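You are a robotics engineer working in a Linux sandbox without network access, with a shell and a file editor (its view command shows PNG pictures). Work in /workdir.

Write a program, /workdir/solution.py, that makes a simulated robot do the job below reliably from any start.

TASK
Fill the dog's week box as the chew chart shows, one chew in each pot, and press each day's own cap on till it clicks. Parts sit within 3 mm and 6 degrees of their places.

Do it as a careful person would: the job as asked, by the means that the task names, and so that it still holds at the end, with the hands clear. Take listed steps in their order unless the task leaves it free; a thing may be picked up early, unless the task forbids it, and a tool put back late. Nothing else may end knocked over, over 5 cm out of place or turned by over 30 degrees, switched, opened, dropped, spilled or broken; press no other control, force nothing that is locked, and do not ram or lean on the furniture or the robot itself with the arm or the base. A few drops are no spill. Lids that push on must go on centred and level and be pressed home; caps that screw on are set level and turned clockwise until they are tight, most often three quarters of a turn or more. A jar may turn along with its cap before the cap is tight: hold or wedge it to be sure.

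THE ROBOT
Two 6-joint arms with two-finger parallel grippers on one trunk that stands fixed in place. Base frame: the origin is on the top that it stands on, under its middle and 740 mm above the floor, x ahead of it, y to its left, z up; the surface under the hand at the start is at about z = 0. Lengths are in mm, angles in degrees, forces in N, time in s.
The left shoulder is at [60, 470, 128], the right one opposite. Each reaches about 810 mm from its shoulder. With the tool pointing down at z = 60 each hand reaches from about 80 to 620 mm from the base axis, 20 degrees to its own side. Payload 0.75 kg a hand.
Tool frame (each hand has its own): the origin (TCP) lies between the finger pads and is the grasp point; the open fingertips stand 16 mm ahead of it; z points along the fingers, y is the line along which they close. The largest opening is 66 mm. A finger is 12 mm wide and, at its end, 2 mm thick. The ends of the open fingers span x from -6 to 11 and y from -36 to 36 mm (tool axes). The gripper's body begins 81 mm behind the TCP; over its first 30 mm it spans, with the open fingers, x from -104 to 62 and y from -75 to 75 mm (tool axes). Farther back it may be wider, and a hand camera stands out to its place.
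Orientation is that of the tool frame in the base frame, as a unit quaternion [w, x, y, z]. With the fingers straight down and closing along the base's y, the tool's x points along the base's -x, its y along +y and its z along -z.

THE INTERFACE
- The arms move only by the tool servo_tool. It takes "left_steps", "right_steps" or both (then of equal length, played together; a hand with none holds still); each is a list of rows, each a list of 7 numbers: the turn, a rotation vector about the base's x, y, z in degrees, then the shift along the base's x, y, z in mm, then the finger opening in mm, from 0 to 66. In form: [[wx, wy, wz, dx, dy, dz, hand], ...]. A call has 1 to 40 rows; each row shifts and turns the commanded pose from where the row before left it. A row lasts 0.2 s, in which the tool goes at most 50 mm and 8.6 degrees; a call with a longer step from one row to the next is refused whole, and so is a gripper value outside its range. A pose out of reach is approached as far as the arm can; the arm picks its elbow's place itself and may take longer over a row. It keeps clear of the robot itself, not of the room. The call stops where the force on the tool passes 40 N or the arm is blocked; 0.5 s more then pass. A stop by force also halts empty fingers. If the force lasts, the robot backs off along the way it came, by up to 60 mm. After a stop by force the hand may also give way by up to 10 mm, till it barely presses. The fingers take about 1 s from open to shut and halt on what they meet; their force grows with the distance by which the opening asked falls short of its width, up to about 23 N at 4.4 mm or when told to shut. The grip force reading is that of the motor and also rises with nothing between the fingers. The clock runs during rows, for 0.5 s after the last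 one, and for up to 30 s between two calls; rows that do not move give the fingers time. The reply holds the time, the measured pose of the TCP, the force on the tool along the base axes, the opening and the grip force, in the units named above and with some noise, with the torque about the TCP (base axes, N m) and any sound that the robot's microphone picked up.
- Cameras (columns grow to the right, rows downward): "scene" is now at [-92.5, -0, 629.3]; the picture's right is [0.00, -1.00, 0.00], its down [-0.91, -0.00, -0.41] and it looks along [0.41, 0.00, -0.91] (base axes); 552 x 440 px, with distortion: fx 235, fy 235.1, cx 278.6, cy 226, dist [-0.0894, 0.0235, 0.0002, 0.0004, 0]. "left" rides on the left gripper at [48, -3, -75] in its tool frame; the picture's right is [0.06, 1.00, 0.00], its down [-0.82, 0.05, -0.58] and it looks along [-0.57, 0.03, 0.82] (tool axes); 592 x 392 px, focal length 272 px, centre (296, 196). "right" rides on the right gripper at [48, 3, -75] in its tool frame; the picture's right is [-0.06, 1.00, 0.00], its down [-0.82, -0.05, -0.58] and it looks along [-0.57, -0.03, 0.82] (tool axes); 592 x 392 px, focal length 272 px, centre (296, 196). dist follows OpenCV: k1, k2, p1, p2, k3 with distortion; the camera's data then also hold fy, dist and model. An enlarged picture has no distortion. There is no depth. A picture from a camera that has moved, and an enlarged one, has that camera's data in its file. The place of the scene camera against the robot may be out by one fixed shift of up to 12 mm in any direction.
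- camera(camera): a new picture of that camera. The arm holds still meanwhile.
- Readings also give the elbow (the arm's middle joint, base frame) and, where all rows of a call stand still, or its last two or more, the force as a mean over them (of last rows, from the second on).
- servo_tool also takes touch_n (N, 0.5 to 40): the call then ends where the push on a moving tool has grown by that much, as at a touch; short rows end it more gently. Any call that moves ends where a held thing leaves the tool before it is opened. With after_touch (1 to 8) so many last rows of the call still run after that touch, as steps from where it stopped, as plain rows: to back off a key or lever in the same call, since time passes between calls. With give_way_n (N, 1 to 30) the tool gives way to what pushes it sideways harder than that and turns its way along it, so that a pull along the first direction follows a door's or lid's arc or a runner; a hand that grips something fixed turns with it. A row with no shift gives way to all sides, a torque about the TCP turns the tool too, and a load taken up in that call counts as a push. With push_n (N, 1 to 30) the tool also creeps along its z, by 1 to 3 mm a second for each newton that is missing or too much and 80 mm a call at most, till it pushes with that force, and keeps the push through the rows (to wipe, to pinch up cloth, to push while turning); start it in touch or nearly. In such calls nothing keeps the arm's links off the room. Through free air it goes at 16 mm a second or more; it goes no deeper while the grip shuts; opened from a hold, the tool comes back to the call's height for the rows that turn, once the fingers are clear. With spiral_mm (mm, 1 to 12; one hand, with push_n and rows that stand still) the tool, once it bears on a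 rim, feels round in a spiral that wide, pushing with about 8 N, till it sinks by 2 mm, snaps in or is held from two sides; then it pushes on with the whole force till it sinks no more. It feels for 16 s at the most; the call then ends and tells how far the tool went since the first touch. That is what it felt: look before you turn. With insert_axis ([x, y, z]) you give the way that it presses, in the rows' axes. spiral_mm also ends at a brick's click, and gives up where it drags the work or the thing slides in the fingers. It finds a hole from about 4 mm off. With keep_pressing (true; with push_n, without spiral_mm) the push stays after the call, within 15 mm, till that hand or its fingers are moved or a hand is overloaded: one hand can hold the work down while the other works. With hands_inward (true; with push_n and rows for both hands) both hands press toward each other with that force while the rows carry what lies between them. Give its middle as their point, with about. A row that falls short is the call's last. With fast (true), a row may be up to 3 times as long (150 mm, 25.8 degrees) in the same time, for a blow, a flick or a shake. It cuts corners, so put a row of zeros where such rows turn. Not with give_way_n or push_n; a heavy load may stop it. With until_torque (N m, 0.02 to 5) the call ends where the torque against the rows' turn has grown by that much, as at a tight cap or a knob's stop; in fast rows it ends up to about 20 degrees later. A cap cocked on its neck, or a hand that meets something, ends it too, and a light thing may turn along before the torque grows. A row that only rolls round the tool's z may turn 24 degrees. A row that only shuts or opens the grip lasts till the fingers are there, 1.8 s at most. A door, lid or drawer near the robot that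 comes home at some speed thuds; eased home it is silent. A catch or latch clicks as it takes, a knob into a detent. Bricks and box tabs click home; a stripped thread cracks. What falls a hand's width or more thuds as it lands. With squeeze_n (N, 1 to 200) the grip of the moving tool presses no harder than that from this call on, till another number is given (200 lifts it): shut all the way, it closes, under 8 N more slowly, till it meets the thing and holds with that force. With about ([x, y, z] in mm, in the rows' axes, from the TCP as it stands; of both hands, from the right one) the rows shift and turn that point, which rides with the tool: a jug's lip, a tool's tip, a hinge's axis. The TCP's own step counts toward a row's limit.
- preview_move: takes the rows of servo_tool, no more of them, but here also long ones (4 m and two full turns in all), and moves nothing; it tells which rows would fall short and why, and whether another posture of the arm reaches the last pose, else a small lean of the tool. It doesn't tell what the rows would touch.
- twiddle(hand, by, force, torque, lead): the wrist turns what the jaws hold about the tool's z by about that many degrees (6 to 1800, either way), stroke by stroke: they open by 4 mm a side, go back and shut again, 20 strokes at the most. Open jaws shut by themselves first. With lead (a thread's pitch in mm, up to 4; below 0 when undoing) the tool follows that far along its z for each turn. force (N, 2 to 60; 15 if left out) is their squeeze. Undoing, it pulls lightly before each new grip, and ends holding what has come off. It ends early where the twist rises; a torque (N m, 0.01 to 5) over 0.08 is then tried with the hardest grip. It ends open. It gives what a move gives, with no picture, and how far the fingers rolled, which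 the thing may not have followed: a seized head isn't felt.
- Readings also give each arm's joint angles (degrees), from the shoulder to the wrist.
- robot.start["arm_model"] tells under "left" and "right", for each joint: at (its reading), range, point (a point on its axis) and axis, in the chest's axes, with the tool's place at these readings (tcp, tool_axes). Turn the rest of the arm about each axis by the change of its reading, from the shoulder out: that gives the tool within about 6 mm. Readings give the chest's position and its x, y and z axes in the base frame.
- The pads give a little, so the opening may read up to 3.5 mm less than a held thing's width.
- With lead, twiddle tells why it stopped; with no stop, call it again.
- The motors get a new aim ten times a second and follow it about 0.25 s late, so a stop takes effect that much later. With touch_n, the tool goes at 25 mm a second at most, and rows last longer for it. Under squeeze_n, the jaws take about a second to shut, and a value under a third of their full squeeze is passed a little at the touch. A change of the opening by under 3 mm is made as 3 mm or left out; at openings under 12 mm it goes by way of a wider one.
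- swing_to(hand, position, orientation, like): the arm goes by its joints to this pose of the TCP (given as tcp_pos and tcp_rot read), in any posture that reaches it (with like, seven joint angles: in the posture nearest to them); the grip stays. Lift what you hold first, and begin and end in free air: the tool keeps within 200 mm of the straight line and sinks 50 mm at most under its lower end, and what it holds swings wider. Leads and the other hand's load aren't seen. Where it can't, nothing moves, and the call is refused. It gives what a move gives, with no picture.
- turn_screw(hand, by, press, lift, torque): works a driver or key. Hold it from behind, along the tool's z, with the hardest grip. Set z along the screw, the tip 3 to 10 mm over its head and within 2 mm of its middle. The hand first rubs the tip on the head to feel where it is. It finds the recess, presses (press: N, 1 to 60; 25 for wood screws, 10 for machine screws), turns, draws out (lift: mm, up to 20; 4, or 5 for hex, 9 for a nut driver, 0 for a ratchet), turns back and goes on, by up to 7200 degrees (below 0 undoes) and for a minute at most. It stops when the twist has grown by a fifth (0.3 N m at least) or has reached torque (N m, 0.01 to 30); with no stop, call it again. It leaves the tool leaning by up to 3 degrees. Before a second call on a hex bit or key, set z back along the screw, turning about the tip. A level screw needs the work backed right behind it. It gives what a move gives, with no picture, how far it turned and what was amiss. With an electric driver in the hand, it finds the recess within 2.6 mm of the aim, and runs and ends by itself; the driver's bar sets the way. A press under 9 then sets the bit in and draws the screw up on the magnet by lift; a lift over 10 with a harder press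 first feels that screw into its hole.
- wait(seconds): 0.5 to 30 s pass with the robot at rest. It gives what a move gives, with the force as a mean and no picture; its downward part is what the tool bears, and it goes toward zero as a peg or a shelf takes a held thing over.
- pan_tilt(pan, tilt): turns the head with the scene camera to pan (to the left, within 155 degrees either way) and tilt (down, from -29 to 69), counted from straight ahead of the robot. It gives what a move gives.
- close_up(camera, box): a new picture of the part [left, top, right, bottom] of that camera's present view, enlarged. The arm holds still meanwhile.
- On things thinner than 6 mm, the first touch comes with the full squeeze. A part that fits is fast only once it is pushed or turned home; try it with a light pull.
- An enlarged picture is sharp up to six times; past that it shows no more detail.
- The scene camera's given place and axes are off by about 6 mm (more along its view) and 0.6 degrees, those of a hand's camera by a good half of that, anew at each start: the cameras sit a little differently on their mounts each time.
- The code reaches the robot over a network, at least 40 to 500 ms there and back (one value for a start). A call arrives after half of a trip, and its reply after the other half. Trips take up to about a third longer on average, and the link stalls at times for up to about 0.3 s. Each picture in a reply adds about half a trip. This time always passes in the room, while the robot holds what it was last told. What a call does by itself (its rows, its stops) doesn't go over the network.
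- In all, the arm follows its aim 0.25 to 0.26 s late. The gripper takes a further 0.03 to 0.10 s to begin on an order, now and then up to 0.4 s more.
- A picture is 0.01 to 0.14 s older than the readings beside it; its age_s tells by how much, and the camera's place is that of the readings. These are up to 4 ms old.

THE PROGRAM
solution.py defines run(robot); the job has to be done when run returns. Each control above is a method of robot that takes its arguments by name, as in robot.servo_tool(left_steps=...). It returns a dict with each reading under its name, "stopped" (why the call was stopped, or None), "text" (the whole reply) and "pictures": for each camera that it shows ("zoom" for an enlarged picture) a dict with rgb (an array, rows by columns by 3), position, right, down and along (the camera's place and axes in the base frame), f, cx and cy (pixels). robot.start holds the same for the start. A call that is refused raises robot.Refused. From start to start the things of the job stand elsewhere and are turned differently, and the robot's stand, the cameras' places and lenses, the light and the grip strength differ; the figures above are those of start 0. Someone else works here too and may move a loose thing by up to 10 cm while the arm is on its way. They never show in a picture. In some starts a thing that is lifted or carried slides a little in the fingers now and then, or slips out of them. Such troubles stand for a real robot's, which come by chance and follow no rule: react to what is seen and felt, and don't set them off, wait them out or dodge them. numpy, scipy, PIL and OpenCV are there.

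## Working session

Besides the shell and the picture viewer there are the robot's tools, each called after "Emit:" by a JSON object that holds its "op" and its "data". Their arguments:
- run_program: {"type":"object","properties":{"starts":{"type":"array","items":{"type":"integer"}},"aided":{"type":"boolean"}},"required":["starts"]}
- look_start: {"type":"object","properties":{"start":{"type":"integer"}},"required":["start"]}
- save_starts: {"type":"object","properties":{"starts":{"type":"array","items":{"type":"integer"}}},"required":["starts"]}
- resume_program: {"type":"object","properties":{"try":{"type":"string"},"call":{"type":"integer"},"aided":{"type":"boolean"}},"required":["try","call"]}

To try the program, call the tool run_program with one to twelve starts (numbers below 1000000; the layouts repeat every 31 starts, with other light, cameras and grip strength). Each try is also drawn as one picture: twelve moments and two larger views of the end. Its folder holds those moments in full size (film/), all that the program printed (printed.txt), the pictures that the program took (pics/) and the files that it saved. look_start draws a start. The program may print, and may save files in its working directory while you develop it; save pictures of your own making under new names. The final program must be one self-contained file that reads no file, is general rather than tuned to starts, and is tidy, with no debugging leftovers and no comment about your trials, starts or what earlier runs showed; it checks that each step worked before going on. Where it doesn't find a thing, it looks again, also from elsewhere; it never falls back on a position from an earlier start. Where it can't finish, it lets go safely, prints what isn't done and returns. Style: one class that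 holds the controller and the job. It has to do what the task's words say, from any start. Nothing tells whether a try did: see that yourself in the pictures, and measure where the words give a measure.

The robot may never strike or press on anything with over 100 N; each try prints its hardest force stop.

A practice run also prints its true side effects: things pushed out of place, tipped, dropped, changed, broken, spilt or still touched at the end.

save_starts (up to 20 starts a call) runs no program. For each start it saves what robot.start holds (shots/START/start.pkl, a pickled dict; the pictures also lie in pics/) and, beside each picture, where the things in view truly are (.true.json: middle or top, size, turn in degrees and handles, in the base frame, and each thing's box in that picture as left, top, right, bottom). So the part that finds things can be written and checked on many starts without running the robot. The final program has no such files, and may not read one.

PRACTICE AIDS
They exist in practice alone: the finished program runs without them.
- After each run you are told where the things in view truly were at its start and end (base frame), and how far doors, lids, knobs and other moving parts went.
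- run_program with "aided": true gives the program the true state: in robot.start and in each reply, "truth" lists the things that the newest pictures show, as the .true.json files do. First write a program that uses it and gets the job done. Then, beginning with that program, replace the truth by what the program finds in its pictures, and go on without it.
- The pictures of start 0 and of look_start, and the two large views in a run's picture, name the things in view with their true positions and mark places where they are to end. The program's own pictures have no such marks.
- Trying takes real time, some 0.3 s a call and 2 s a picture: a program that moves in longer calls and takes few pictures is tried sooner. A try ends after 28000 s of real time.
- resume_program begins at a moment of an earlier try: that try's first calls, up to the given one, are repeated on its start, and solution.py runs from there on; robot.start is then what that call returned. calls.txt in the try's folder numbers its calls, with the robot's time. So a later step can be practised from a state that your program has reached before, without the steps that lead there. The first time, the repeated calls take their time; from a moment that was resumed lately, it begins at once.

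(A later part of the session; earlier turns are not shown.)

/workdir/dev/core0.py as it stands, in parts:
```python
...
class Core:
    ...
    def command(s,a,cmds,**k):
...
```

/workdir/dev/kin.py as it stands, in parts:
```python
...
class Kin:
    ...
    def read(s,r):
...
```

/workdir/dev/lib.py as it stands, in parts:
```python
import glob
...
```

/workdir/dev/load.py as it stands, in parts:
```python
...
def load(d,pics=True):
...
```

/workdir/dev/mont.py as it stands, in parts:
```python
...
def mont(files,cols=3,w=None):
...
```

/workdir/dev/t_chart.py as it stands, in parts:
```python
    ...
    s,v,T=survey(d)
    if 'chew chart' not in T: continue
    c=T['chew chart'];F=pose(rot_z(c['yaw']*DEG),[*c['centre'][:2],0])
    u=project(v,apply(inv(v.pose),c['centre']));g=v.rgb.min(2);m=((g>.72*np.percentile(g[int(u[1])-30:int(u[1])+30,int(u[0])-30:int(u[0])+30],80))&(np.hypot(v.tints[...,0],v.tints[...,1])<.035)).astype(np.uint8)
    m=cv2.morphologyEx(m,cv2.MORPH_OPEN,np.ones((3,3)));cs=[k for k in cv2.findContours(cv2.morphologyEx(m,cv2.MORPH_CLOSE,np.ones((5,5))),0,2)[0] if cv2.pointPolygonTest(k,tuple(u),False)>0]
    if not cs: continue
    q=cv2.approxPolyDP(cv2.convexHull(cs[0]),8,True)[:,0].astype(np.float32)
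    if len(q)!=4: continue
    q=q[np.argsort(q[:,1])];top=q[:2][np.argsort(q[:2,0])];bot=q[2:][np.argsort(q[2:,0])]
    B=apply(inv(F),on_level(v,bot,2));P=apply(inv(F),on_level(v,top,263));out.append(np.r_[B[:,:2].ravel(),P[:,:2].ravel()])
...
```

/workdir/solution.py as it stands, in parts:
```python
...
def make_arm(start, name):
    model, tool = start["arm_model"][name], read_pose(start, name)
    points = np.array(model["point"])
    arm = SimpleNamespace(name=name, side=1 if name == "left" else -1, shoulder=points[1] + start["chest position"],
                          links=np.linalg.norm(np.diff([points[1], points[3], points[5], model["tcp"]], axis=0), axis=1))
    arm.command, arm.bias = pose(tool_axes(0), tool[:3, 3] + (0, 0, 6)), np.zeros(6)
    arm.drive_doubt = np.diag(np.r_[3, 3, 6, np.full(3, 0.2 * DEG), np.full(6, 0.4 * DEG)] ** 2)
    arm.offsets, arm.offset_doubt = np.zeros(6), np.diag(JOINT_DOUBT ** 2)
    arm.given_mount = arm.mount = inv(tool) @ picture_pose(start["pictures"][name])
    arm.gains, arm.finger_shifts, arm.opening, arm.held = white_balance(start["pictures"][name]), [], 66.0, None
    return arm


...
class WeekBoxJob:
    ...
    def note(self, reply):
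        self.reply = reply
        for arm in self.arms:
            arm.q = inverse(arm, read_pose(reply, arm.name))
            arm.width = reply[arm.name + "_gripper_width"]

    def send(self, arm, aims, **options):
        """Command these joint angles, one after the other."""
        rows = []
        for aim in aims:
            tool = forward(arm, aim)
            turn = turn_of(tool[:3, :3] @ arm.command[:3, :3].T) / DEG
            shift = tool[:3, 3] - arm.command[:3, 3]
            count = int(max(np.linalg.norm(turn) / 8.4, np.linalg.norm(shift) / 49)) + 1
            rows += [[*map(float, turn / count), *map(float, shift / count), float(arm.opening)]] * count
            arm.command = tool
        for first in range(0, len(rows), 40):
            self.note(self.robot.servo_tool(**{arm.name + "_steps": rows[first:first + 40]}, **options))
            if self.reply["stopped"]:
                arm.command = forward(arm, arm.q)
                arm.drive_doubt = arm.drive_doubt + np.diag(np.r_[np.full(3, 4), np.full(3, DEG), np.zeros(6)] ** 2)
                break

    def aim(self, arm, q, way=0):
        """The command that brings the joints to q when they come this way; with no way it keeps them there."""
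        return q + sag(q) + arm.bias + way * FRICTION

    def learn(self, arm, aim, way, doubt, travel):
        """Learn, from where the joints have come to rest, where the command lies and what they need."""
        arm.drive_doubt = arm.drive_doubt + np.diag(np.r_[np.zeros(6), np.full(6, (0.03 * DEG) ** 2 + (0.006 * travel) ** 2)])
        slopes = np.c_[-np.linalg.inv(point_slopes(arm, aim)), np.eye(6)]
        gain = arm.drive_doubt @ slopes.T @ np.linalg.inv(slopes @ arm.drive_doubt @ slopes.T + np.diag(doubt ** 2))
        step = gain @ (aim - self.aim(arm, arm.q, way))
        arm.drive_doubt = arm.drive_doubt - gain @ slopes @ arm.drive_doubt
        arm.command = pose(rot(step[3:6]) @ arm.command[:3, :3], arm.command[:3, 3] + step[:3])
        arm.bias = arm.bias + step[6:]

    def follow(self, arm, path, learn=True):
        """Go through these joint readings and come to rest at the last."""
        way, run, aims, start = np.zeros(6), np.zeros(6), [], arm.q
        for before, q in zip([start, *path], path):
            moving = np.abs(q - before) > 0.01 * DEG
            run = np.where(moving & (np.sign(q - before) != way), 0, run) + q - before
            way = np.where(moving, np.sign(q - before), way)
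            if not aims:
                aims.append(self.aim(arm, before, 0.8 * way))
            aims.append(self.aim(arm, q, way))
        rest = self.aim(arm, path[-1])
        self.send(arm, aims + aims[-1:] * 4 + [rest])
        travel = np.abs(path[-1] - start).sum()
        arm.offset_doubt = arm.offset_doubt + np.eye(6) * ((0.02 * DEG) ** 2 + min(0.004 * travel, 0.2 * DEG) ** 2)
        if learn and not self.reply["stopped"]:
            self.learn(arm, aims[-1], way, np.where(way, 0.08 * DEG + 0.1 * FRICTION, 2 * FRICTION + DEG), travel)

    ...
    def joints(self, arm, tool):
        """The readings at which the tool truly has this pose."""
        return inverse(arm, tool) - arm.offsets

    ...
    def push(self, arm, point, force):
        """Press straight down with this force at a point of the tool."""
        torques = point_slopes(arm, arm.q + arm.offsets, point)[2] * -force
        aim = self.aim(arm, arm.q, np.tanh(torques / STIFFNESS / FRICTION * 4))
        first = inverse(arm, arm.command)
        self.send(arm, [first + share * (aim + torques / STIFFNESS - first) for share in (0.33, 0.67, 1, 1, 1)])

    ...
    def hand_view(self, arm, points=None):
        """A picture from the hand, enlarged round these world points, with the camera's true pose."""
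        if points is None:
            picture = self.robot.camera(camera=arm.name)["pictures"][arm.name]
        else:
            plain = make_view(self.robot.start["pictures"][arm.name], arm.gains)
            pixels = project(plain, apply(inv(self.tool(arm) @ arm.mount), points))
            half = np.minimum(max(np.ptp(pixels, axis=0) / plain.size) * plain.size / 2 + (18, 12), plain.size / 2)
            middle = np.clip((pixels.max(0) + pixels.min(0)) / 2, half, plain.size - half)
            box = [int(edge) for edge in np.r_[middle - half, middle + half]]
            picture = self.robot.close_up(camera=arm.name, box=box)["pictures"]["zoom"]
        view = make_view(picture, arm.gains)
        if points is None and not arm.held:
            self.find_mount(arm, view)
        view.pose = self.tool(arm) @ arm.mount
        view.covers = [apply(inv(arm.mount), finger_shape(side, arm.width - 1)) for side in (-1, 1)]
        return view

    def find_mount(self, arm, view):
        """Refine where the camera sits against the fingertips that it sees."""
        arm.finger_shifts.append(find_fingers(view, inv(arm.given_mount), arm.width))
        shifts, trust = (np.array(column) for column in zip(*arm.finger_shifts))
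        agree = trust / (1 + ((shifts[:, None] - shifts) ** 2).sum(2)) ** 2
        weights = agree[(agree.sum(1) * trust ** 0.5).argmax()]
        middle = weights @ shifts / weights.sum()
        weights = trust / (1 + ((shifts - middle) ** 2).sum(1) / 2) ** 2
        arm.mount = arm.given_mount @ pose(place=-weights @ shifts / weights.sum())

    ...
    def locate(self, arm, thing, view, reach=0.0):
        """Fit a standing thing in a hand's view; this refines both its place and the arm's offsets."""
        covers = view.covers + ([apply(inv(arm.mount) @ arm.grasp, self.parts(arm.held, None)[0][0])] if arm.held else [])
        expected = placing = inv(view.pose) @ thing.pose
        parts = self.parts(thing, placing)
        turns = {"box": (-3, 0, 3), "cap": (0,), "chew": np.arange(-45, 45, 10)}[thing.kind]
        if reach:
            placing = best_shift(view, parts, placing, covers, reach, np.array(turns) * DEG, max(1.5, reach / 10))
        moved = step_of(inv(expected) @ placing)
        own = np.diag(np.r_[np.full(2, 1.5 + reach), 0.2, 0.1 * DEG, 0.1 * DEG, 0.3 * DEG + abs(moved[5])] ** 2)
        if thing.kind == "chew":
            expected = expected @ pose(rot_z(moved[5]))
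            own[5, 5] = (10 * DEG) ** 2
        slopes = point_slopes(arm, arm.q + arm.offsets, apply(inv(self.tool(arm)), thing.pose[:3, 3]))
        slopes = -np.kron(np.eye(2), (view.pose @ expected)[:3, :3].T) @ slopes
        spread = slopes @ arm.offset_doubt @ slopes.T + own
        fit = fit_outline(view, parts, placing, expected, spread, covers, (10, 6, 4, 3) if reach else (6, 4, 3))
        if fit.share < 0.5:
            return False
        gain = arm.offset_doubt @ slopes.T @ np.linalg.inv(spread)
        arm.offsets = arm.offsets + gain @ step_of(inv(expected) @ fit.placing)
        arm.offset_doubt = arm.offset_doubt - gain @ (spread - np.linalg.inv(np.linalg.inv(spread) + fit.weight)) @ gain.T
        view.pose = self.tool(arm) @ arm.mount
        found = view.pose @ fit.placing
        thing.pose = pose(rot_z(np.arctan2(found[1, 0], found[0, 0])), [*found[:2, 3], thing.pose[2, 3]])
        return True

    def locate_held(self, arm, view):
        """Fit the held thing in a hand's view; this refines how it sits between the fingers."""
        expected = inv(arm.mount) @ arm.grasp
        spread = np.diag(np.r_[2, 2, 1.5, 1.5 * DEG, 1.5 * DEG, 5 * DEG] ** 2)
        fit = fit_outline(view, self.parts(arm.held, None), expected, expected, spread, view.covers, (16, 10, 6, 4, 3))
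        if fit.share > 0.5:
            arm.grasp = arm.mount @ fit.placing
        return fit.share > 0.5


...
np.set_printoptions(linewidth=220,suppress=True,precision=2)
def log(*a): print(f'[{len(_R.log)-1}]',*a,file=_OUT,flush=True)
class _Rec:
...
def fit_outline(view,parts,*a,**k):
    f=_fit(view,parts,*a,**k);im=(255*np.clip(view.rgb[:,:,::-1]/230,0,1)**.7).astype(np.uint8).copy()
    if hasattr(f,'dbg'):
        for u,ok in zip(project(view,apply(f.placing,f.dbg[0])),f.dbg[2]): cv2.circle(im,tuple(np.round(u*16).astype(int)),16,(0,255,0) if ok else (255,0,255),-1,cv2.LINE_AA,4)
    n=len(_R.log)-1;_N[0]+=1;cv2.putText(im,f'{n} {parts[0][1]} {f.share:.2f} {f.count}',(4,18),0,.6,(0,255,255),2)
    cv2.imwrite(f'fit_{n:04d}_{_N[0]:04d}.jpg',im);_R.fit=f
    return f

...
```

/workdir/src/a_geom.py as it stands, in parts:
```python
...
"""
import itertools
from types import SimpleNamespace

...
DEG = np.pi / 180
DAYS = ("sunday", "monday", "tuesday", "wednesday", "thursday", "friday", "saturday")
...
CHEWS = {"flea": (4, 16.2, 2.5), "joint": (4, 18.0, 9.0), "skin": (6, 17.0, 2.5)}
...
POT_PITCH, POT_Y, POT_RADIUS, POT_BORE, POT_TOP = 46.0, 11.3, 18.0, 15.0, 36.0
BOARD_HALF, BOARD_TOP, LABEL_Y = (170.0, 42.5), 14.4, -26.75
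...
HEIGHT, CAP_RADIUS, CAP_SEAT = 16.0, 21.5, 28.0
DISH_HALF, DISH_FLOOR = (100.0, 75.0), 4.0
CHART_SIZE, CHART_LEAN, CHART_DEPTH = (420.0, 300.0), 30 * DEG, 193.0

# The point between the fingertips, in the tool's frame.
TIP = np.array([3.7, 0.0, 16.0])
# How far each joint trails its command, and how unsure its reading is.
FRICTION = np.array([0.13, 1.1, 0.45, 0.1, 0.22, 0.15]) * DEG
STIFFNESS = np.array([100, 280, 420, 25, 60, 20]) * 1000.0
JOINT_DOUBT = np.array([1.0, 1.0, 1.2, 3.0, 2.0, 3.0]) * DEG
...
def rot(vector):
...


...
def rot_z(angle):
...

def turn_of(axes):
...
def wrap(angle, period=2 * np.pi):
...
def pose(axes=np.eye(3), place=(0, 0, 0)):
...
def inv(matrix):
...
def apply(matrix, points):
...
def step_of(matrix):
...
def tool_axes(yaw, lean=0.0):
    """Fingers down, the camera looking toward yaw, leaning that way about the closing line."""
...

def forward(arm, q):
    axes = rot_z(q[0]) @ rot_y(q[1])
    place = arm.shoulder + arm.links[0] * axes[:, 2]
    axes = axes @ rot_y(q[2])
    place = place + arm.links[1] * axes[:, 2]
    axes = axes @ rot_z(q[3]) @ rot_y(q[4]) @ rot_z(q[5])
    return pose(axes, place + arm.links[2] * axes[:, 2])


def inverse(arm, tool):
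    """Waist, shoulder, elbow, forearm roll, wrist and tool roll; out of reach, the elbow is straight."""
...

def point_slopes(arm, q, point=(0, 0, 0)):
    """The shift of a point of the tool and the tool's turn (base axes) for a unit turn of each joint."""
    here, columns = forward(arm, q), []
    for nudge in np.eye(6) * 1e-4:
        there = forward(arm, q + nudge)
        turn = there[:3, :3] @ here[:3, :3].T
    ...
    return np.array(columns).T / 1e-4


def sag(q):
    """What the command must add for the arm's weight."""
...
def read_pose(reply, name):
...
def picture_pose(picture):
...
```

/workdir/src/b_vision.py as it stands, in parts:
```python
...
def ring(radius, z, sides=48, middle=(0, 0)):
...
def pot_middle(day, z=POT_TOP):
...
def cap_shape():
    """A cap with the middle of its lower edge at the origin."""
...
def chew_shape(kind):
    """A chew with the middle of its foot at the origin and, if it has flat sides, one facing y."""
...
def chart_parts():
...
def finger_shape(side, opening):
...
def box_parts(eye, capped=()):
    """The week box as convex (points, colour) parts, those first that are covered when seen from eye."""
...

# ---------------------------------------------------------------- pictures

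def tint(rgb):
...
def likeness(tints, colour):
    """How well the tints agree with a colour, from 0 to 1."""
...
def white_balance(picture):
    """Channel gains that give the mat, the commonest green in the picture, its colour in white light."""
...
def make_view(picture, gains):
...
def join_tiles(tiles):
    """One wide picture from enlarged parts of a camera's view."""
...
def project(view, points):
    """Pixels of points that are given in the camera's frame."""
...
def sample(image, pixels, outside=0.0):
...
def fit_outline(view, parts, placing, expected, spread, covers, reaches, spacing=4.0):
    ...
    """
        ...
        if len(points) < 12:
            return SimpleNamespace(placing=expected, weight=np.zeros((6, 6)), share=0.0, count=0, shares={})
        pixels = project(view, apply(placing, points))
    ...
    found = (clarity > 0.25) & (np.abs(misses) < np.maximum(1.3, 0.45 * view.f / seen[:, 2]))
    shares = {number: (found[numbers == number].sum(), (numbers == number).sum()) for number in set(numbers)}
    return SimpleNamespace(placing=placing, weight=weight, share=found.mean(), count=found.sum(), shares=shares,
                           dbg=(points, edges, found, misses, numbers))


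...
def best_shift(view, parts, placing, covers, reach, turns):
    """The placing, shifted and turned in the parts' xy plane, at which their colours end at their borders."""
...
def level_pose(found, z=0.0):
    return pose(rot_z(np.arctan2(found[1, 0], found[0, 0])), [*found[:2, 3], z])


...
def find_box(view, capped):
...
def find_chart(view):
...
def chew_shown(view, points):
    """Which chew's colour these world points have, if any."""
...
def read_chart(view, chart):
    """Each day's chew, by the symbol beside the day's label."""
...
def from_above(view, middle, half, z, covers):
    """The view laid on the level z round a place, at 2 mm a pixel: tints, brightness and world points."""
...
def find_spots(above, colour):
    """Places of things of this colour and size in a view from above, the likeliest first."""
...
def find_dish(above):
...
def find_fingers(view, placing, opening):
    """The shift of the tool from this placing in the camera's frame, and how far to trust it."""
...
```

View /workdir/dev/ov0.png

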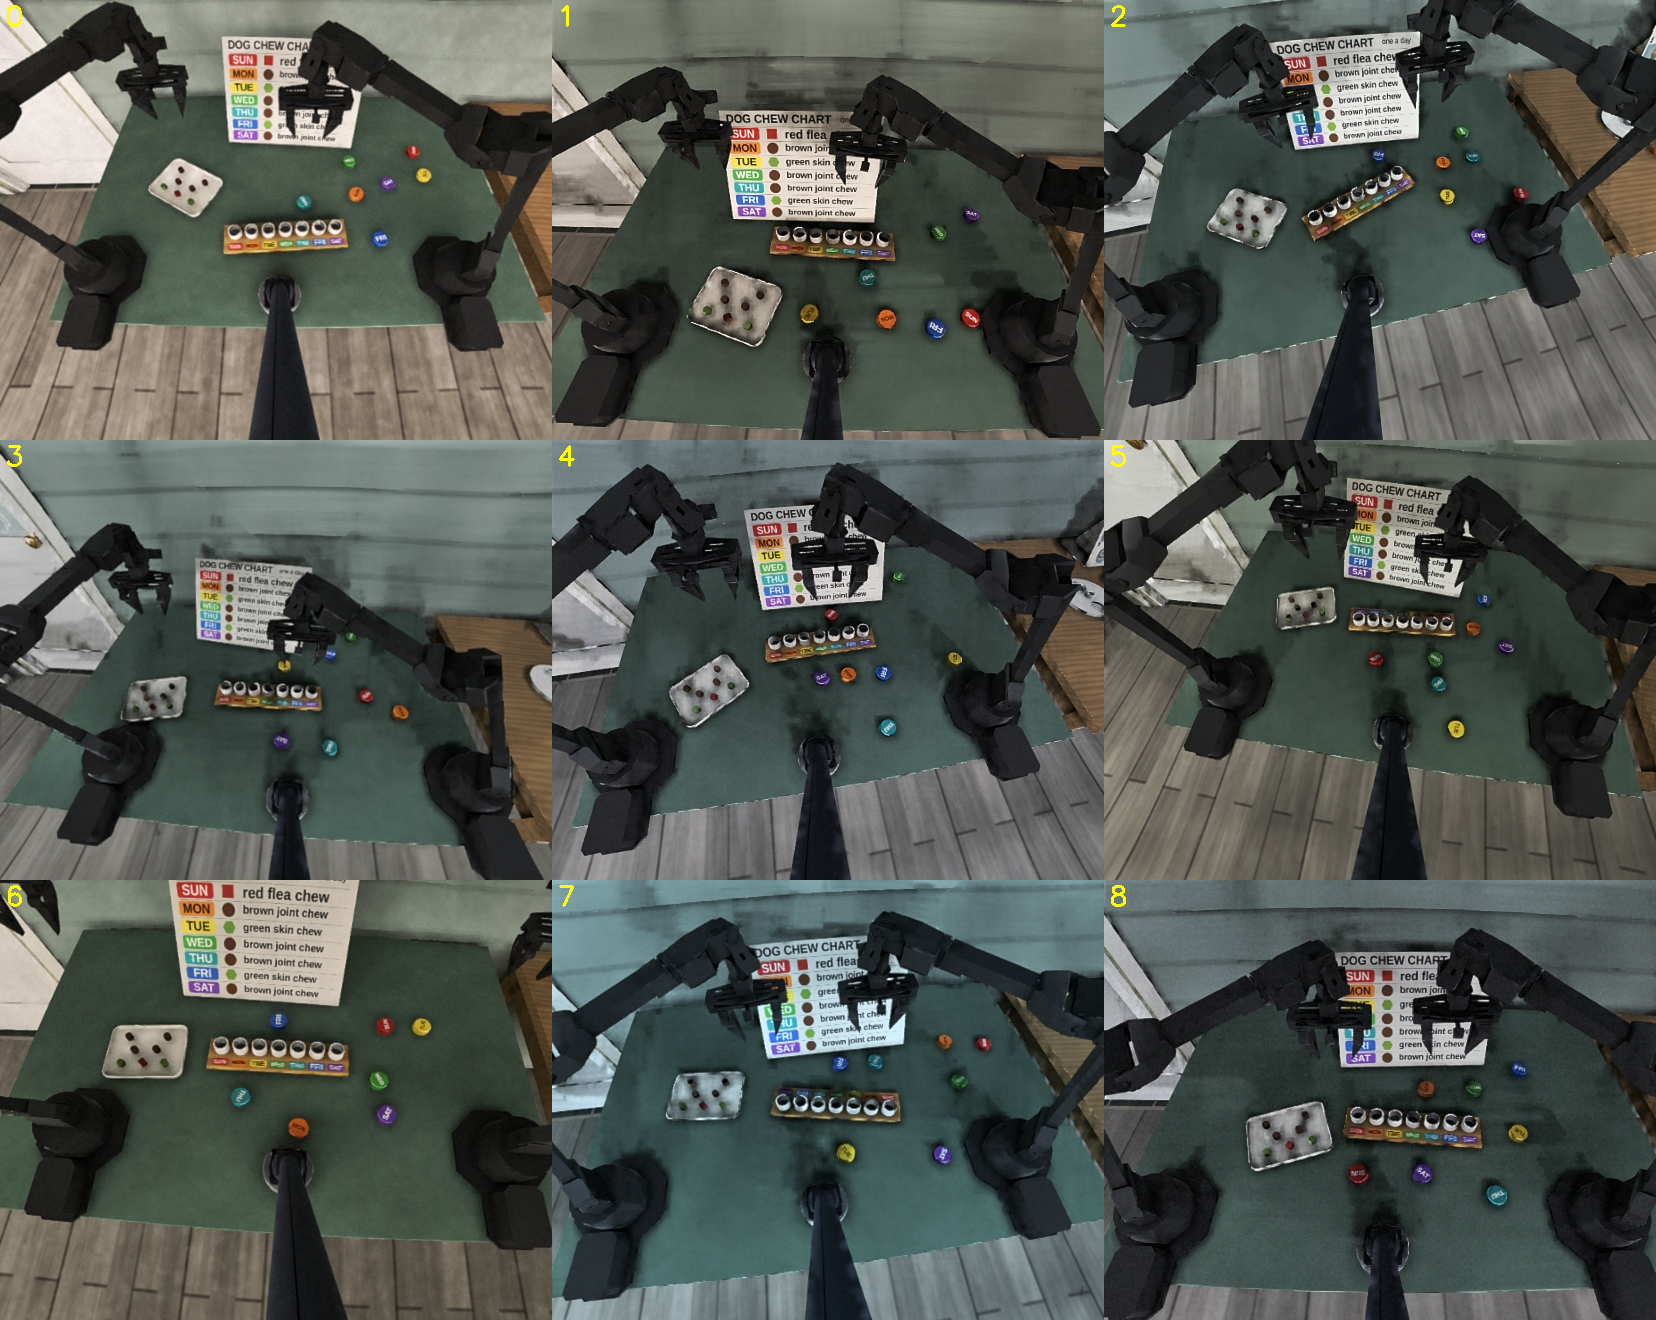

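```bash
cd /workdir && cat > dev/lay.py <<'EOF'
from lib import *
import json,pickle,os
def layout(s):
    T={}
    def add(t): T[t['name'] if not t['name'].endswith(' chew') else (t['name'],*t['centre'])]=t
    for f in sorted(glob.glob(f'shots/{s}/pics/*.true.json')):
        for t in json.load(open(f))['things']: add(t)
    for d in glob.glob(f'runs/010_start{s}')+glob.glob(f'runs/007_start{s}'):
        for l in load(d,False)[:12]:
            for t in l[2].get('truth') or []: add(t)
    return T
def P(t,off=0): return pose(rot_z(t['yaw']*DEG),[*t['centre'][:2],0])@pose(place=(0,off,0))
if __name__=='__main__':
    for s in range(31):
        T=layout(s);B=P(T['week box']);C=P(T['chew chart'],-92)
        caps=np.array([T[d+' cap']['centre'] for d in DAYS if d+' cap' in T]);ch=np.array([t['centre'] for n,t in T.items() if isinstance(n,tuple)])
        D=lambda a:(np.linalg.norm(a[:,None]-a,axis=2)+999*np.eye(len(a))).min()
        b=np.abs(apply(inv(B),caps)[:,:2])-BOARD_HALF;c=np.abs(apply(inv(P(T['chew chart'])),caps)[:,:2])-(210,96)
        pots=apply(B,[pot_middle(d) for d in range(7)]);pc=apply(inv(C),pots)
        rl=np.hypot(*(pots-(60,470,0))[:,:2].T);rr=np.hypot(*(pots-(60,-470,0))[:,:2].T)
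        print(s,len(caps),len(ch),'box',B[:2,3],T['week box']['yaw'],'capcap %d capbox %d capchart %d chch %d potchart %d'%(D(caps)-43,np.linalg.norm(b.clip(0),axis=1).min()-21.5,np.linalg.norm(c.clip(0),axis=1).min()-21.5,D(ch),-pc[:,1].max()),'rl %d rr %d'%(rl.max(),rr.max()),'chew r %d-%d'%tuple(np.sort(np.hypot(*(ch-(60,470,0))[:,:2].T))[[0,-1]]))
    st=pickle.load(open('shots/0/start.pkl','rb'));print(st['arm_model']['left'])
EOF
python3 dev/lay.py
```

```text
Traceback (most recent call last):
  File "/workdir/dev/lay.py", line 15, in <module>
    T=layout(s);B=P(T['week box']);C=P(T['chew chart'],-92)
                                       ~^^^^^^^^^^^^^^
KeyError: 'chew chart'
```

```bash
cd /workdir && for s in 0 1 2 3 4; do cat shots/$s/pics/*.true.json | grep -c "chew chart"; done; grep -l "chew chart" shots/*/pics/*.true.json | wc -l; python3 - <<'EOF'
import sys;sys.path.insert(0,'dev')
from lay import *
print([s for s in range(31) if 'chew chart' not in layout(s)])
print([(s,sum(d+' cap' in layout(s) for d in DAYS)) for s in range(31) if sum(d+' cap' in layout(s) for d in DAYS)<7])
st=pickle.load(open('shots/0/start.pkl','rb'));print(st['arm_model']['left'])
EOF
```

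```text
0
1
0
0
0
39
[0, 4, 6, 8, 10, 11, 17, 18, 21, 27, 28, 30]
[]
{'at': [27.78, 8.58, 0.0, 81.42, -0.06, 90.71, 27.67], 'range': [[-175.0, 175.0], [-104.0, 70.0], [0.0, 0.0], [2.0, 178.0], [-175.0, 175.0], [-105.0, 126.0], [-175.0, 175.0]], 'point': [[60.0, 470.0, -48.0], [60.0, 470.0, 0.0], [60.0, 470.0, 0.0], [151.7, 421.7, 287.8], [328.6, 328.5, 287.8], [417.1, 281.9, 287.8], [416.0, 282.6, 183.1]], 'axis': [[0.0, 0.0, -1.0], [0.466, 0.8848, 0.0], [0.0, 0.0, 0.0], [0.466, 0.8848, 0.0], [-0.8848, 0.466, 0.0], [0.466, 0.8848, 0.001], [0.0104, -0.0066, 0.9999]], 'slides': [False, False, False, False, False, False, False], 'tcp': [415.1, 283.2, 88.1], 'tool_axes': [[-1.0, 0.001, 0.0096], [0.001, 1.0, 0.0066], [-0.0096, 0.0066, -0.9999]]}
```

```bash
cd /workdir && python3 - <<'EOF'
import re
s=open('dev/lay.py').read()
s=s.replace("    return T\n","""    if 'chew chart' not in T:
        p=dict(pickle.load(open(f'shots/{s}/start.pkl','rb'))['pictures']['scene']);K=np.array([[p['f'],0,p['cx']],[0,p['f'],p['cy']],[0,0,1]]);K2=K*[[2],[2],[1]]
        m=cv2.initUndistortRectifyMap(K,np.array(p.get('dist',[0]*5),float),None,K2,(1104,880),cv2.CV_32FC1);p.update(rgb=cv2.remap(p['rgb'],*m,1),f=2*p['f'],cx=2*p['cx'],cy=2*p['cy'])
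        v=make_view(p,white_balance(p));c=find_chart(v)
        if c is None: print('no chart',s);c=pose(rot_z(-np.pi/2),(520,0,0))
        T['chew chart']=dict(centre=list(apply(c,(0,92,0))),yaw=np.arctan2(c[1,0],c[0,0])/DEG)
    return T
""").replace("    st=pickle.load(open('shots/0/start.pkl','rb'));print(st['arm_model']['left'])","    pickle.dump([layout(s) for s in range(31)],open('dev/layouts.pkl','wb'))")
open('dev/lay.py','w').write(s)
EOF
python3 dev/lay.py
```

```text
no chart 0
0 7 7 box [163. -16.] -87.0 capcap 56 capbox 40 capchart 70 chch 43 potchart 338 rl 634 rr 601 chew r 286-366
1 7 7 box [301.  -7.] -93.0 capcap 51 capbox 33 capchart 158 chch 43 potchart 63 rl 662 rr 653 chew r 184-313
2 7 7 box [272. -44.] -69.0 capcap 61 capbox 46 capchart 47 chch 42 potchart 160 rl 694 rr 585 chew r 255-340
3 7 7 box [299.  76.] -89.0 capcap 71 capbox 61 capchart 51 chch 42 potchart 175 rl 588 rr 727 chew r 158-257
4 7 7 box [337. -49.] -89.0 capcap 34 capbox 37 capchart 29 chch 43 potchart 138 rl 718 rr 628 chew r 189-307
5 7 7 box [357.  13.] 94.0 capcap 36 capbox 37 capchart 63 chch 43 potchart 145 rl 664 rr 678 chew r 272-398
6 7 7 box [273.  35.] -90.0 capcap 42 capbox 39 capchart 47 chch 42 potchart 160 rl 615 rr 680 chew r 179-295
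7 7 7 box [252. -60.] 80.0 capcap 63 capbox 69 capchart 33 chch 43 potchart 176 rl 682 rr 584 chew r 261-376
no chart 8
8 7 7 box [284. -73.] -95.0 capcap 89 capbox 57 capchart 89 chch 42 potchart 212 rl 717 rr 588 chew r 244-370
9 7 7 box [356. -30.] -94.0 capcap 31 capbox 35 capchart 92 chch 43 potchart 123 rl 704 rr 658 chew r 186-309
no chart 10
10 7 7 box [411. -59.] -89.0 capcap 26 capbox 26 capchart 88 chch 43 potchart 95 rl 760 rr 656 chew r 294-417
11 7 7 box [283. 198.] 171.0 capcap 63 capbox 61 capchart 63 chch 43 potchart 115 rl 469 rr 728 chew r 218-323
12 7 7 box [ 394. -124.] 86.0 capcap 52 capbox 33 capchart 47 chch 43 potchart 136 rl 795 rr 587 chew r 179-285
13 7 7 box [332. -46.] 101.0 capcap 29 capbox 62 capchart 160 chch 43 potchart 88 rl 713 rr 604 chew r 161-290
14 7 7 box [328. -33.] -93.0 capcap 43 capbox 43 capchart 48 chch 43 potchart 188 rl 696 rr 641 chew r 206-309
15 7 7 box [330. -37.] 91.0 capcap 47 capbox 58 capchart 82 chch 42 potchart 135 rl 696 rr 625 chew r 173-301
16 7 7 box [327. -28.] -89.0 capcap 56 capbox 57 capchart 78 chch 42 potchart 162 rl 694 rr 642 chew r 187-316
no chart 17
17 7 7 box [321. -88.] 96.0 capcap 35 capbox 38 capchart 134 chch 43 potchart 195 rl 744 rr 569 chew r 211-341
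18 7 7 box [301.  60.] -83.0 capcap 54 capbox 42 capchart 46 chch 43 potchart 199 rl 608 rr 708 chew r 170-290
19 7 7 box [325.   7.] -91.0 capcap 44 capbox 60 capchart 29 chch 43 potchart 165 rl 660 rr 675 chew r 270-354
20 7 7 box [254. -36.] 159.0 capcap 61 capbox 45 capchart 52 chch 43 potchart 107 rl 649 rr 491 chew r 171-283
no chart 21
21 7 7 box [337. -78.] 97.0 capcap 43 capbox 56 capchart 150 chch 43 potchart 177 rl 742 rr 583 chew r 255-383
22 7 7 box [300.  67.] -83.0 capcap 50 capbox 45 capchart 115 chch 42 potchart 99 rl 601 rr 714 chew r 170-279
23 7 7 box [325. -38.] -93.0 capcap 66 capbox 36 capchart 84 chch 42 potchart 125 rl 700 rr 635 chew r 212-340
24 7 7 box [313. -17.] -104.0 capcap 34 capbox 23 capchart 84 chch 43 potchart 98 rl 664 rr 655 chew r 187-315
25 7 7 box [336. -32.] -91.0 capcap 72 capbox 27 capchart 130 chch 43 potchart 49 rl 700 rr 644 chew r 261-390
26 7 7 box [328. -15.] 124.0 capcap 41 capbox 81 capchart 35 chch 42 potchart 135 rl 692 rr 591 chew r 218-346
no chart 27
27 7 7 box [321. -81.] -84.0 capcap 52 capbox 41 capchart 65 chch 43 potchart 173 rl 744 rr 587 chew r 217-327
no chart 28
28 7 7 box [330. -23.] -89.0 capcap 83 capbox 40 capchart 37 chch 42 potchart 176 rl 691 rr 648 chew r 187-297
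29 7 7 box [352. -33.] -80.0 capcap 40 capbox 40 capchart 106 chch 42 potchart 95 rl 716 rr 639 chew r 162-291
30 7 7 box [340.  26.] -87.0 capcap 114 capbox 41 capchart 32 chch 43 potchart 129 rl 653 rr 695 chew r 162-280
no chart 0
no chart 8
no chart 10
no chart 17
no chart 21
no chart 27
no chart 28
```

```bash
cd /workdir && grep -h "hover err" runs/009_start*/dev.txt | cut -d' ' -f4- | head -14; python3 - <<'EOF'
import sys;sys.path.insert(0,'dev')
from lib import *
ims=[]
for s in (0,19,26):
    d=f'runs/009_start{s}';L=load(d)
    n=[int(l[1:].split(']')[0]) for l in open(d+'/dev.txt') if '] end' in l][:3]
    for k in n[1:3]:
        for j in (k-1,k):
            for p in L[j][2]['pictures'].values(): ims.append(p['rgb'][:,:,::-1])
cv2.imwrite('dev/m.png',mont(ims,4,420))
EOF
```

```text
[-0.36 -0.26  0.15  0.68 -0.07 -0.87]
[-0.06  0.01  0.1   0.12 -0.21  0.27]
[-0.01  0.01 -0.06 -0.43  0.22  0.41]
[-0.13  0.11 -0.24  0.15  0.22 -0.33]
[-0.12 -0.22 -0.13  0.28  0.49  0.11]
[ 0.09  0.26 -0.14  0.13  0.02 -0.09]
[ 0.1  -0.18  0.04  0.15 -0.17 -0.31]
[ 0.01 -0.11  0.24  0.02 -0.15  0.15]
[-0.13 -0.09  0.08  0.   -0.07 -0.39]
[ 0.01  0.41  0.12  0.07 -0.   -0.06]
[-0.04 -0.08 -0.09 -0.05  0.08  0.17]
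[ 0.09 -0.27  0.27  0.1  -0.09  0.08]
[ 0.09 -0.36  0.48  0.24 -0.4  -0.1 ]
[ 0.04  0.35  0.01  0.13  0.19 -0.41]
```

View /workdir/dev/m.png

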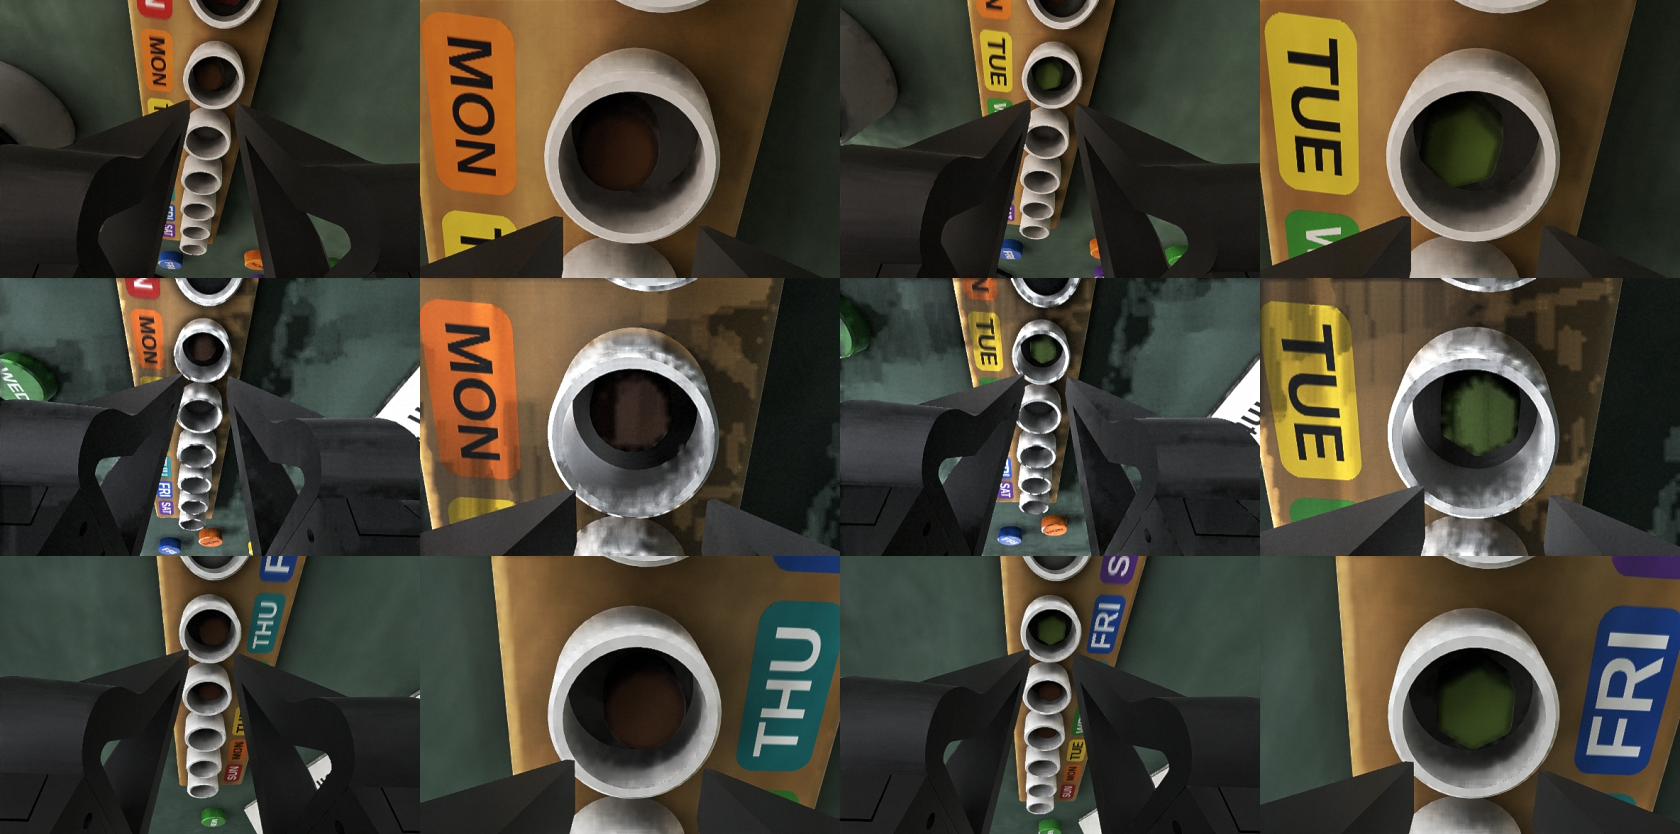

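```bash
cd /workdir && python3 - <<'EOF'
s=open('src/a_geom.py').read()
s=s.replace("import itertools\nfrom types","from collections import Counter\nfrom functools import lru_cache\nfrom types")
s=s.replace('''# The point between the fingertips, in the tool's frame.
TIP = np.array([3.7, 0.0, 16.0])
''','''# The point between the fingertips and the one at which things are held, in the tool's frame.
TIP, GRIP = np.array([3.7, 0.0, 16.0]), np.array([3.7, 0.0, 11.0])
# For each kind of thing: how high it is gripped, the opening before that, the squeeze and the widths it may read.
HOLDS = {"chew": SimpleNamespace(height=13.5, opening=36.0, squeeze=3.5, widths=(11, 24)),
         "cap": SimpleNamespace(height=9.5, opening=62.0, squeeze=200, widths=(36, 47))}
CARRY_HEIGHT, LOOK_HEIGHT = 70.0, 85.0
LEANS, YAWS = np.arange(-30, 31, 10) * DEG, np.arange(0, 360, 15) * DEG
# The range in which each joint is used, and the width of the band in which its ends are shunned.
JOINT_RANGE = np.array([[-140, -60, 26, -75, 14, -165], [140, 79, 160, 75, 122, 165]]) * DEG
JOINT_MARGIN = np.array([3, 1.5, 6, 10, 5, 12]) * DEG
# The effort of a pose that just touches something or has a joint at the end of its range.
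TOO_TIGHT = 6.0
''')
s=s.replace('''def forward(arm, q):''','''def stance_pose(stance):
    """The tool's pose for a stance: the grip point's x, y and z, then the tool's yaw and lean."""
    axes = tool_axes(*stance[3:])
    return pose(axes, stance[:3] - axes @ GRIP)


def stance_of(tool):
    yaw = np.arctan2(-tool[0, 1], tool[1, 1])
    ahead = rot_z(-yaw) @ tool[:3, 2]
    return np.r_[apply(tool, GRIP), yaw, np.arctan2(ahead[0], -ahead[2])]


def at_height(stance, z):
    return np.r_[stance[:2], z, stance[3:]]


def yaw_of(matrix):
    return np.arctan2(matrix[1, 0], matrix[0, 0])


def tilt_of(matrix):
    return np.arccos(np.clip(matrix[2, 2], -1, 1))


def forward(arm, q):''')
s=s.replace("\n\n\n\ndef point_slopes","\n\n\ndef point_slopes")
s+='''
@lru_cache
def hand_points(opening):
    """Points on the fingers, the gripper's body and the wrist, in the tool's frame."""
    fingers = [(x, side * (opening / 2 + y), 16 - back) for back in (0, 5, 10, 17, 27, 42, 65) for side in (-1, 1)
               for x in (-1.2 - 0.36 * back, 3.7, 8.7 + 0.2 * back) for y in (0.06 * back, min(2.5 + 0.44 * back, 29))]
    body = [(x, y, z) for x in np.linspace(-104, 62, 7) for y in np.linspace(-75, 75, 7) for z in (-81, -111)]
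    return np.vstack([fingers, body] + [ring(50, z, 8) for z in (-150, -190, -230)])


def block(place, half, radius, top, margin, slope=0.0):
    """An obstacle: an upright block with rounded corners round a pose, whose top may rise along its y."""
    return [*place[:2, 3], yaw_of(place), *np.maximum(np.array(half) - radius, 0), radius, top, slope, margin]


def post(place, radius, top, margin):
    return block(pose(place=(*place[:2], 0)), (0, 0), radius, top, margin)


def gaps(points, obstacles):
    """How far each point lies beside each obstacle, and how far above it."""
    x, y, yaw, half_x, half_y, radius, top, slope = obstacles.T[:8, :, None]
    local = (points[:, 0] - x + 1j * (points[:, 1] - y)) * np.exp(-1j * yaw)
    beside = np.hypot(np.maximum(np.abs(local.real) - half_x, 0), np.maximum(np.abs(local.imag) - half_y, 0)) - radius
    return beside, (points[:, 2] - top - slope * local.imag) / np.hypot(1, slope)

'''
open('src/a_geom.py','w').write(s)

s=open('src/b_vision.py').read()
s=s.replace("return SimpleNamespace(placing=expected, weight=np.zeros((6, 6)), share=0.0, count=0, shares={})","return SimpleNamespace(placing=expected, weight=np.zeros((6, 6)), share=0.0)")
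s=s.replace('''    shares = {number: (found[numbers == number].sum(), (numbers == number).sum()) for number in set(numbers)}
    return SimpleNamespace(placing=placing, weight=weight, share=found.mean(), count=found.sum(), shares=shares,
                           dbg=(points, edges, found, misses, numbers))
''','''    labels = found[np.isin(colours[numbers], DAYS)]
    share = min(found.mean(), 1.5 * (labels.sum() + 5) / (len(labels) + 5))
    _DBG[:] = points, edges, found, misses, numbers  # DEV
    return SimpleNamespace(placing=placing, weight=weight, share=share)
''')
s=s.replace("pose(rot_z(np.arctan2(found[1, 0], found[0, 0])), [*found[:2, 3], z])","pose(rot_z(yaw_of(found)), [*found[:2, 3], z])")
s=s.replace("# ---------------------------------------------------------------- pictures\n","_DBG = []  # DEV\n# ---------------------------------------------------------------- pictures\n")
open('src/b_vision.py','w').write(s)
EOF
cat > src/c_job.py <<'EOF'
# ---------------------------------------------------------------- the controller and the job

def require(condition, trouble):
    if not condition:
        raise RuntimeError(trouble)


def make_arm(start, name):
    model, tool = start["arm_model"][name], read_pose(start, name)
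    points = np.array(model["point"])
    arm = SimpleNamespace(name=name, side=1 if name == "left" else -1, shoulder=points[1] + start["chest position"],
                          links=np.linalg.norm(np.diff([points[1], points[3], points[5], model["tcp"]], axis=0), axis=1))
    # The commanded pose and what each joint's command needs on top of the angle that it is to read.
    arm.command, arm.bias = pose(tool_axes(0), tool[:3, 3] + (0, 0, 6)), np.zeros(6)
    arm.drive_doubt = np.diag(np.r_[3, 3, 6, np.full(3, 0.2 * DEG), np.full(6, 0.4 * DEG)] ** 2)
    # The errors of the six joint readings, then the scene camera's shift in x and y.
    arm.offsets, arm.offset_doubt = np.zeros(8), np.diag(np.r_[JOINT_DOUBT, 10, 10] ** 2)
    arm.given_mount = arm.mount = inv(tool) @ picture_pose(start["pictures"][name])
    arm.gains, arm.finger_shifts = white_balance(start["pictures"][name]), []
    arm.opening, arm.held, arm.grasp, arm.lean, arm.parked, arm.sighted = 66.0, None, None, 0.0, False, False
    return arm


def make_thing(kind, colour, place):
    return SimpleNamespace(kind=kind, colour=colour, pose=place, name="week box" if kind == "box" else f"{colour} {kind}")


class WeekBoxJob:
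    """Surveys the table, does one step with the hand camera's help, and surveys again.

    A step that does not work raises RuntimeError; the hand then lets go safely and the step is planned anew.
    """

    def __init__(self, robot):
        self.robot = robot
        self.arms = [make_arm(robot.start, name) for name in ("left", "right")]
        self.box = self.chart = self.dish = None
        self.menu, self.loose, self.phantoms = [None] * 7, [], []
        self.filled, self.capped, self.clicked = set(), set(), set()
        self.clicks = 0
        self.note(robot.start)

    # ------------------------------------------------------------ moving the soft joints

    def note(self, reply):
        self.reply = reply
        self.clicks += "snap" in str(reply.get("heard"))
        for arm in self.arms:
            arm.q = inverse(arm, read_pose(reply, arm.name))
            arm.width = reply[arm.name + "_gripper_width"]

    def send(self, arm, aims, **options):
        """Command these joint angles, one after the other."""
        rows = []
        for aim in aims:
            tool = forward(arm, aim)
            turn = turn_of(tool[:3, :3] @ arm.command[:3, :3].T) / DEG
            shift = tool[:3, 3] - arm.command[:3, 3]
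            count = int(max(np.linalg.norm(turn) / 8.4, np.linalg.norm(shift) / 49)) + 1
            rows += [[*map(float, turn / count), *map(float, shift / count), float(arm.opening)]] * count
            arm.command = tool
        arm.parked = False
        for first in range(0, len(rows), 40):
            self.note(self.robot.servo_tool(**{arm.name + "_steps": rows[first:first + 40]}, **options))
            if self.reply["stopped"]:
                arm.command = forward(arm, arm.q)
                arm.drive_doubt = arm.drive_doubt + np.diag(np.r_[np.full(3, 4), np.full(3, DEG), np.zeros(6)] ** 2)
                break

    def aim(self, arm, q, way=0):
        """The command that brings the joints to q when they come this way; with no way it keeps them there."""
        return q + sag(q) + arm.bias + way * FRICTION

    def learn(self, arm, aim, way, doubt, travel):
        """Learn, from where the joints have come to rest, where the command lies and what they need."""
        arm.drive_doubt = arm.drive_doubt + np.diag(np.r_[np.zeros(6), np.full(6, (0.03 * DEG) ** 2 + (0.006 * travel) ** 2)])
        slopes = np.c_[-np.linalg.inv(point_slopes(arm, aim)), np.eye(6)]
        gain = arm.drive_doubt @ slopes.T @ np.linalg.inv(slopes @ arm.drive_doubt @ slopes.T + np.diag(doubt ** 2))
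        step = gain @ (aim - self.aim(arm, arm.q, way))
        arm.drive_doubt = arm.drive_doubt - gain @ slopes @ arm.drive_doubt
        arm.command = pose(rot(step[3:6]) @ arm.command[:3, :3], arm.command[:3, 3] + step[:3])
        arm.bias = arm.bias + step[6:]

    def follow(self, arm, path, learn=True):
        """Go through these joint readings and come to rest at the last."""
        way, run, aims, start = np.zeros(6), np.zeros(6), [], arm.q
        for before, q in zip([start, *path], path):
            moving = np.abs(q - before) > 0.01 * DEG
            run = np.where(moving & (np.sign(q - before) != way), 0, run) + q - before
            way = np.where(moving, np.sign(q - before), way)
            if not aims:
                aims.append(self.aim(arm, before, 0.8 * way))
            aims.append(self.aim(arm, q, way))
        self.send(arm, aims + aims[-1:] * 4 + [self.aim(arm, path[-1])])
        travel = np.abs(path[-1] - start).sum()
        drift = (0.02 * DEG) ** 2 + min(0.004 * travel, 0.2 * DEG) ** 2
        arm.offset_doubt = arm.offset_doubt + np.diag(np.r_[np.full(6, drift), 0, 0])
        require(not self.reply["stopped"], f"the {arm.name} arm stopped: {self.reply['stopped']}")
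        if learn:
            self.learn(arm, aims[-1], way, np.where(way, 0.08 * DEG + 0.1 * FRICTION, 2 * FRICTION + DEG), travel)

    def tool(self, arm, q=None):
        """Where the tool truly is, now or at these readings."""
        return pose(place=(*arm.offsets[6:], 0)) @ forward(arm, (arm.q if q is None else q) + arm.offsets[:6])

    def joints(self, arm, tool):
        """The readings at which the tool truly has this pose."""
        return inverse(arm, pose(place=(*-arm.offsets[6:], 0)) @ tool) - arm.offsets[:6]

    def slopes(self, arm, point):
        return point_slopes(arm, arm.q + arm.offsets[:6], point)

    def move(self, arm, last):
        """Go to these readings along a straight line, slowing toward its end."""
        ends = [forward(arm, q)[:3, 3] for q in (arm.q, last)]
        count = int(max(np.linalg.norm(ends[1] - ends[0]) / 20, np.abs(last - arm.q).max() / (6 * DEG))) + 1
        shares = np.r_[np.arange(1, count), count - 0.4, count - 0.1, count] / count
        self.follow(arm, [inverse(arm, pose(forward(arm, arm.q + share * (last - arm.q))[:3, :3],
                                            ends[0] + share * (ends[1] - ends[0]))) for share in shares])

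    def lift(self, arm, height, learn=True):
        """Raise or lower the hand by the shoulder alone, while friction holds all other joints still."""
        turn = height / self.slopes(arm, GRIP)[2, 1]
        shares = np.linspace(0, 1, int(abs(turn) / (0.6 * DEG)) + 2)[1:]
        self.follow(arm, [arm.q + np.eye(6)[1] * share * turn for share in shares], learn)

    def rise(self, arm, z):
        """Take the grip point straight up to z, or by the shoulder where the arm is stretched."""
        height = z - apply(self.tool(arm), GRIP)[2]
        if height > 8 and arm.q[2] < 60 * DEG:
            self.lift(arm, height)
        elif height > 8:
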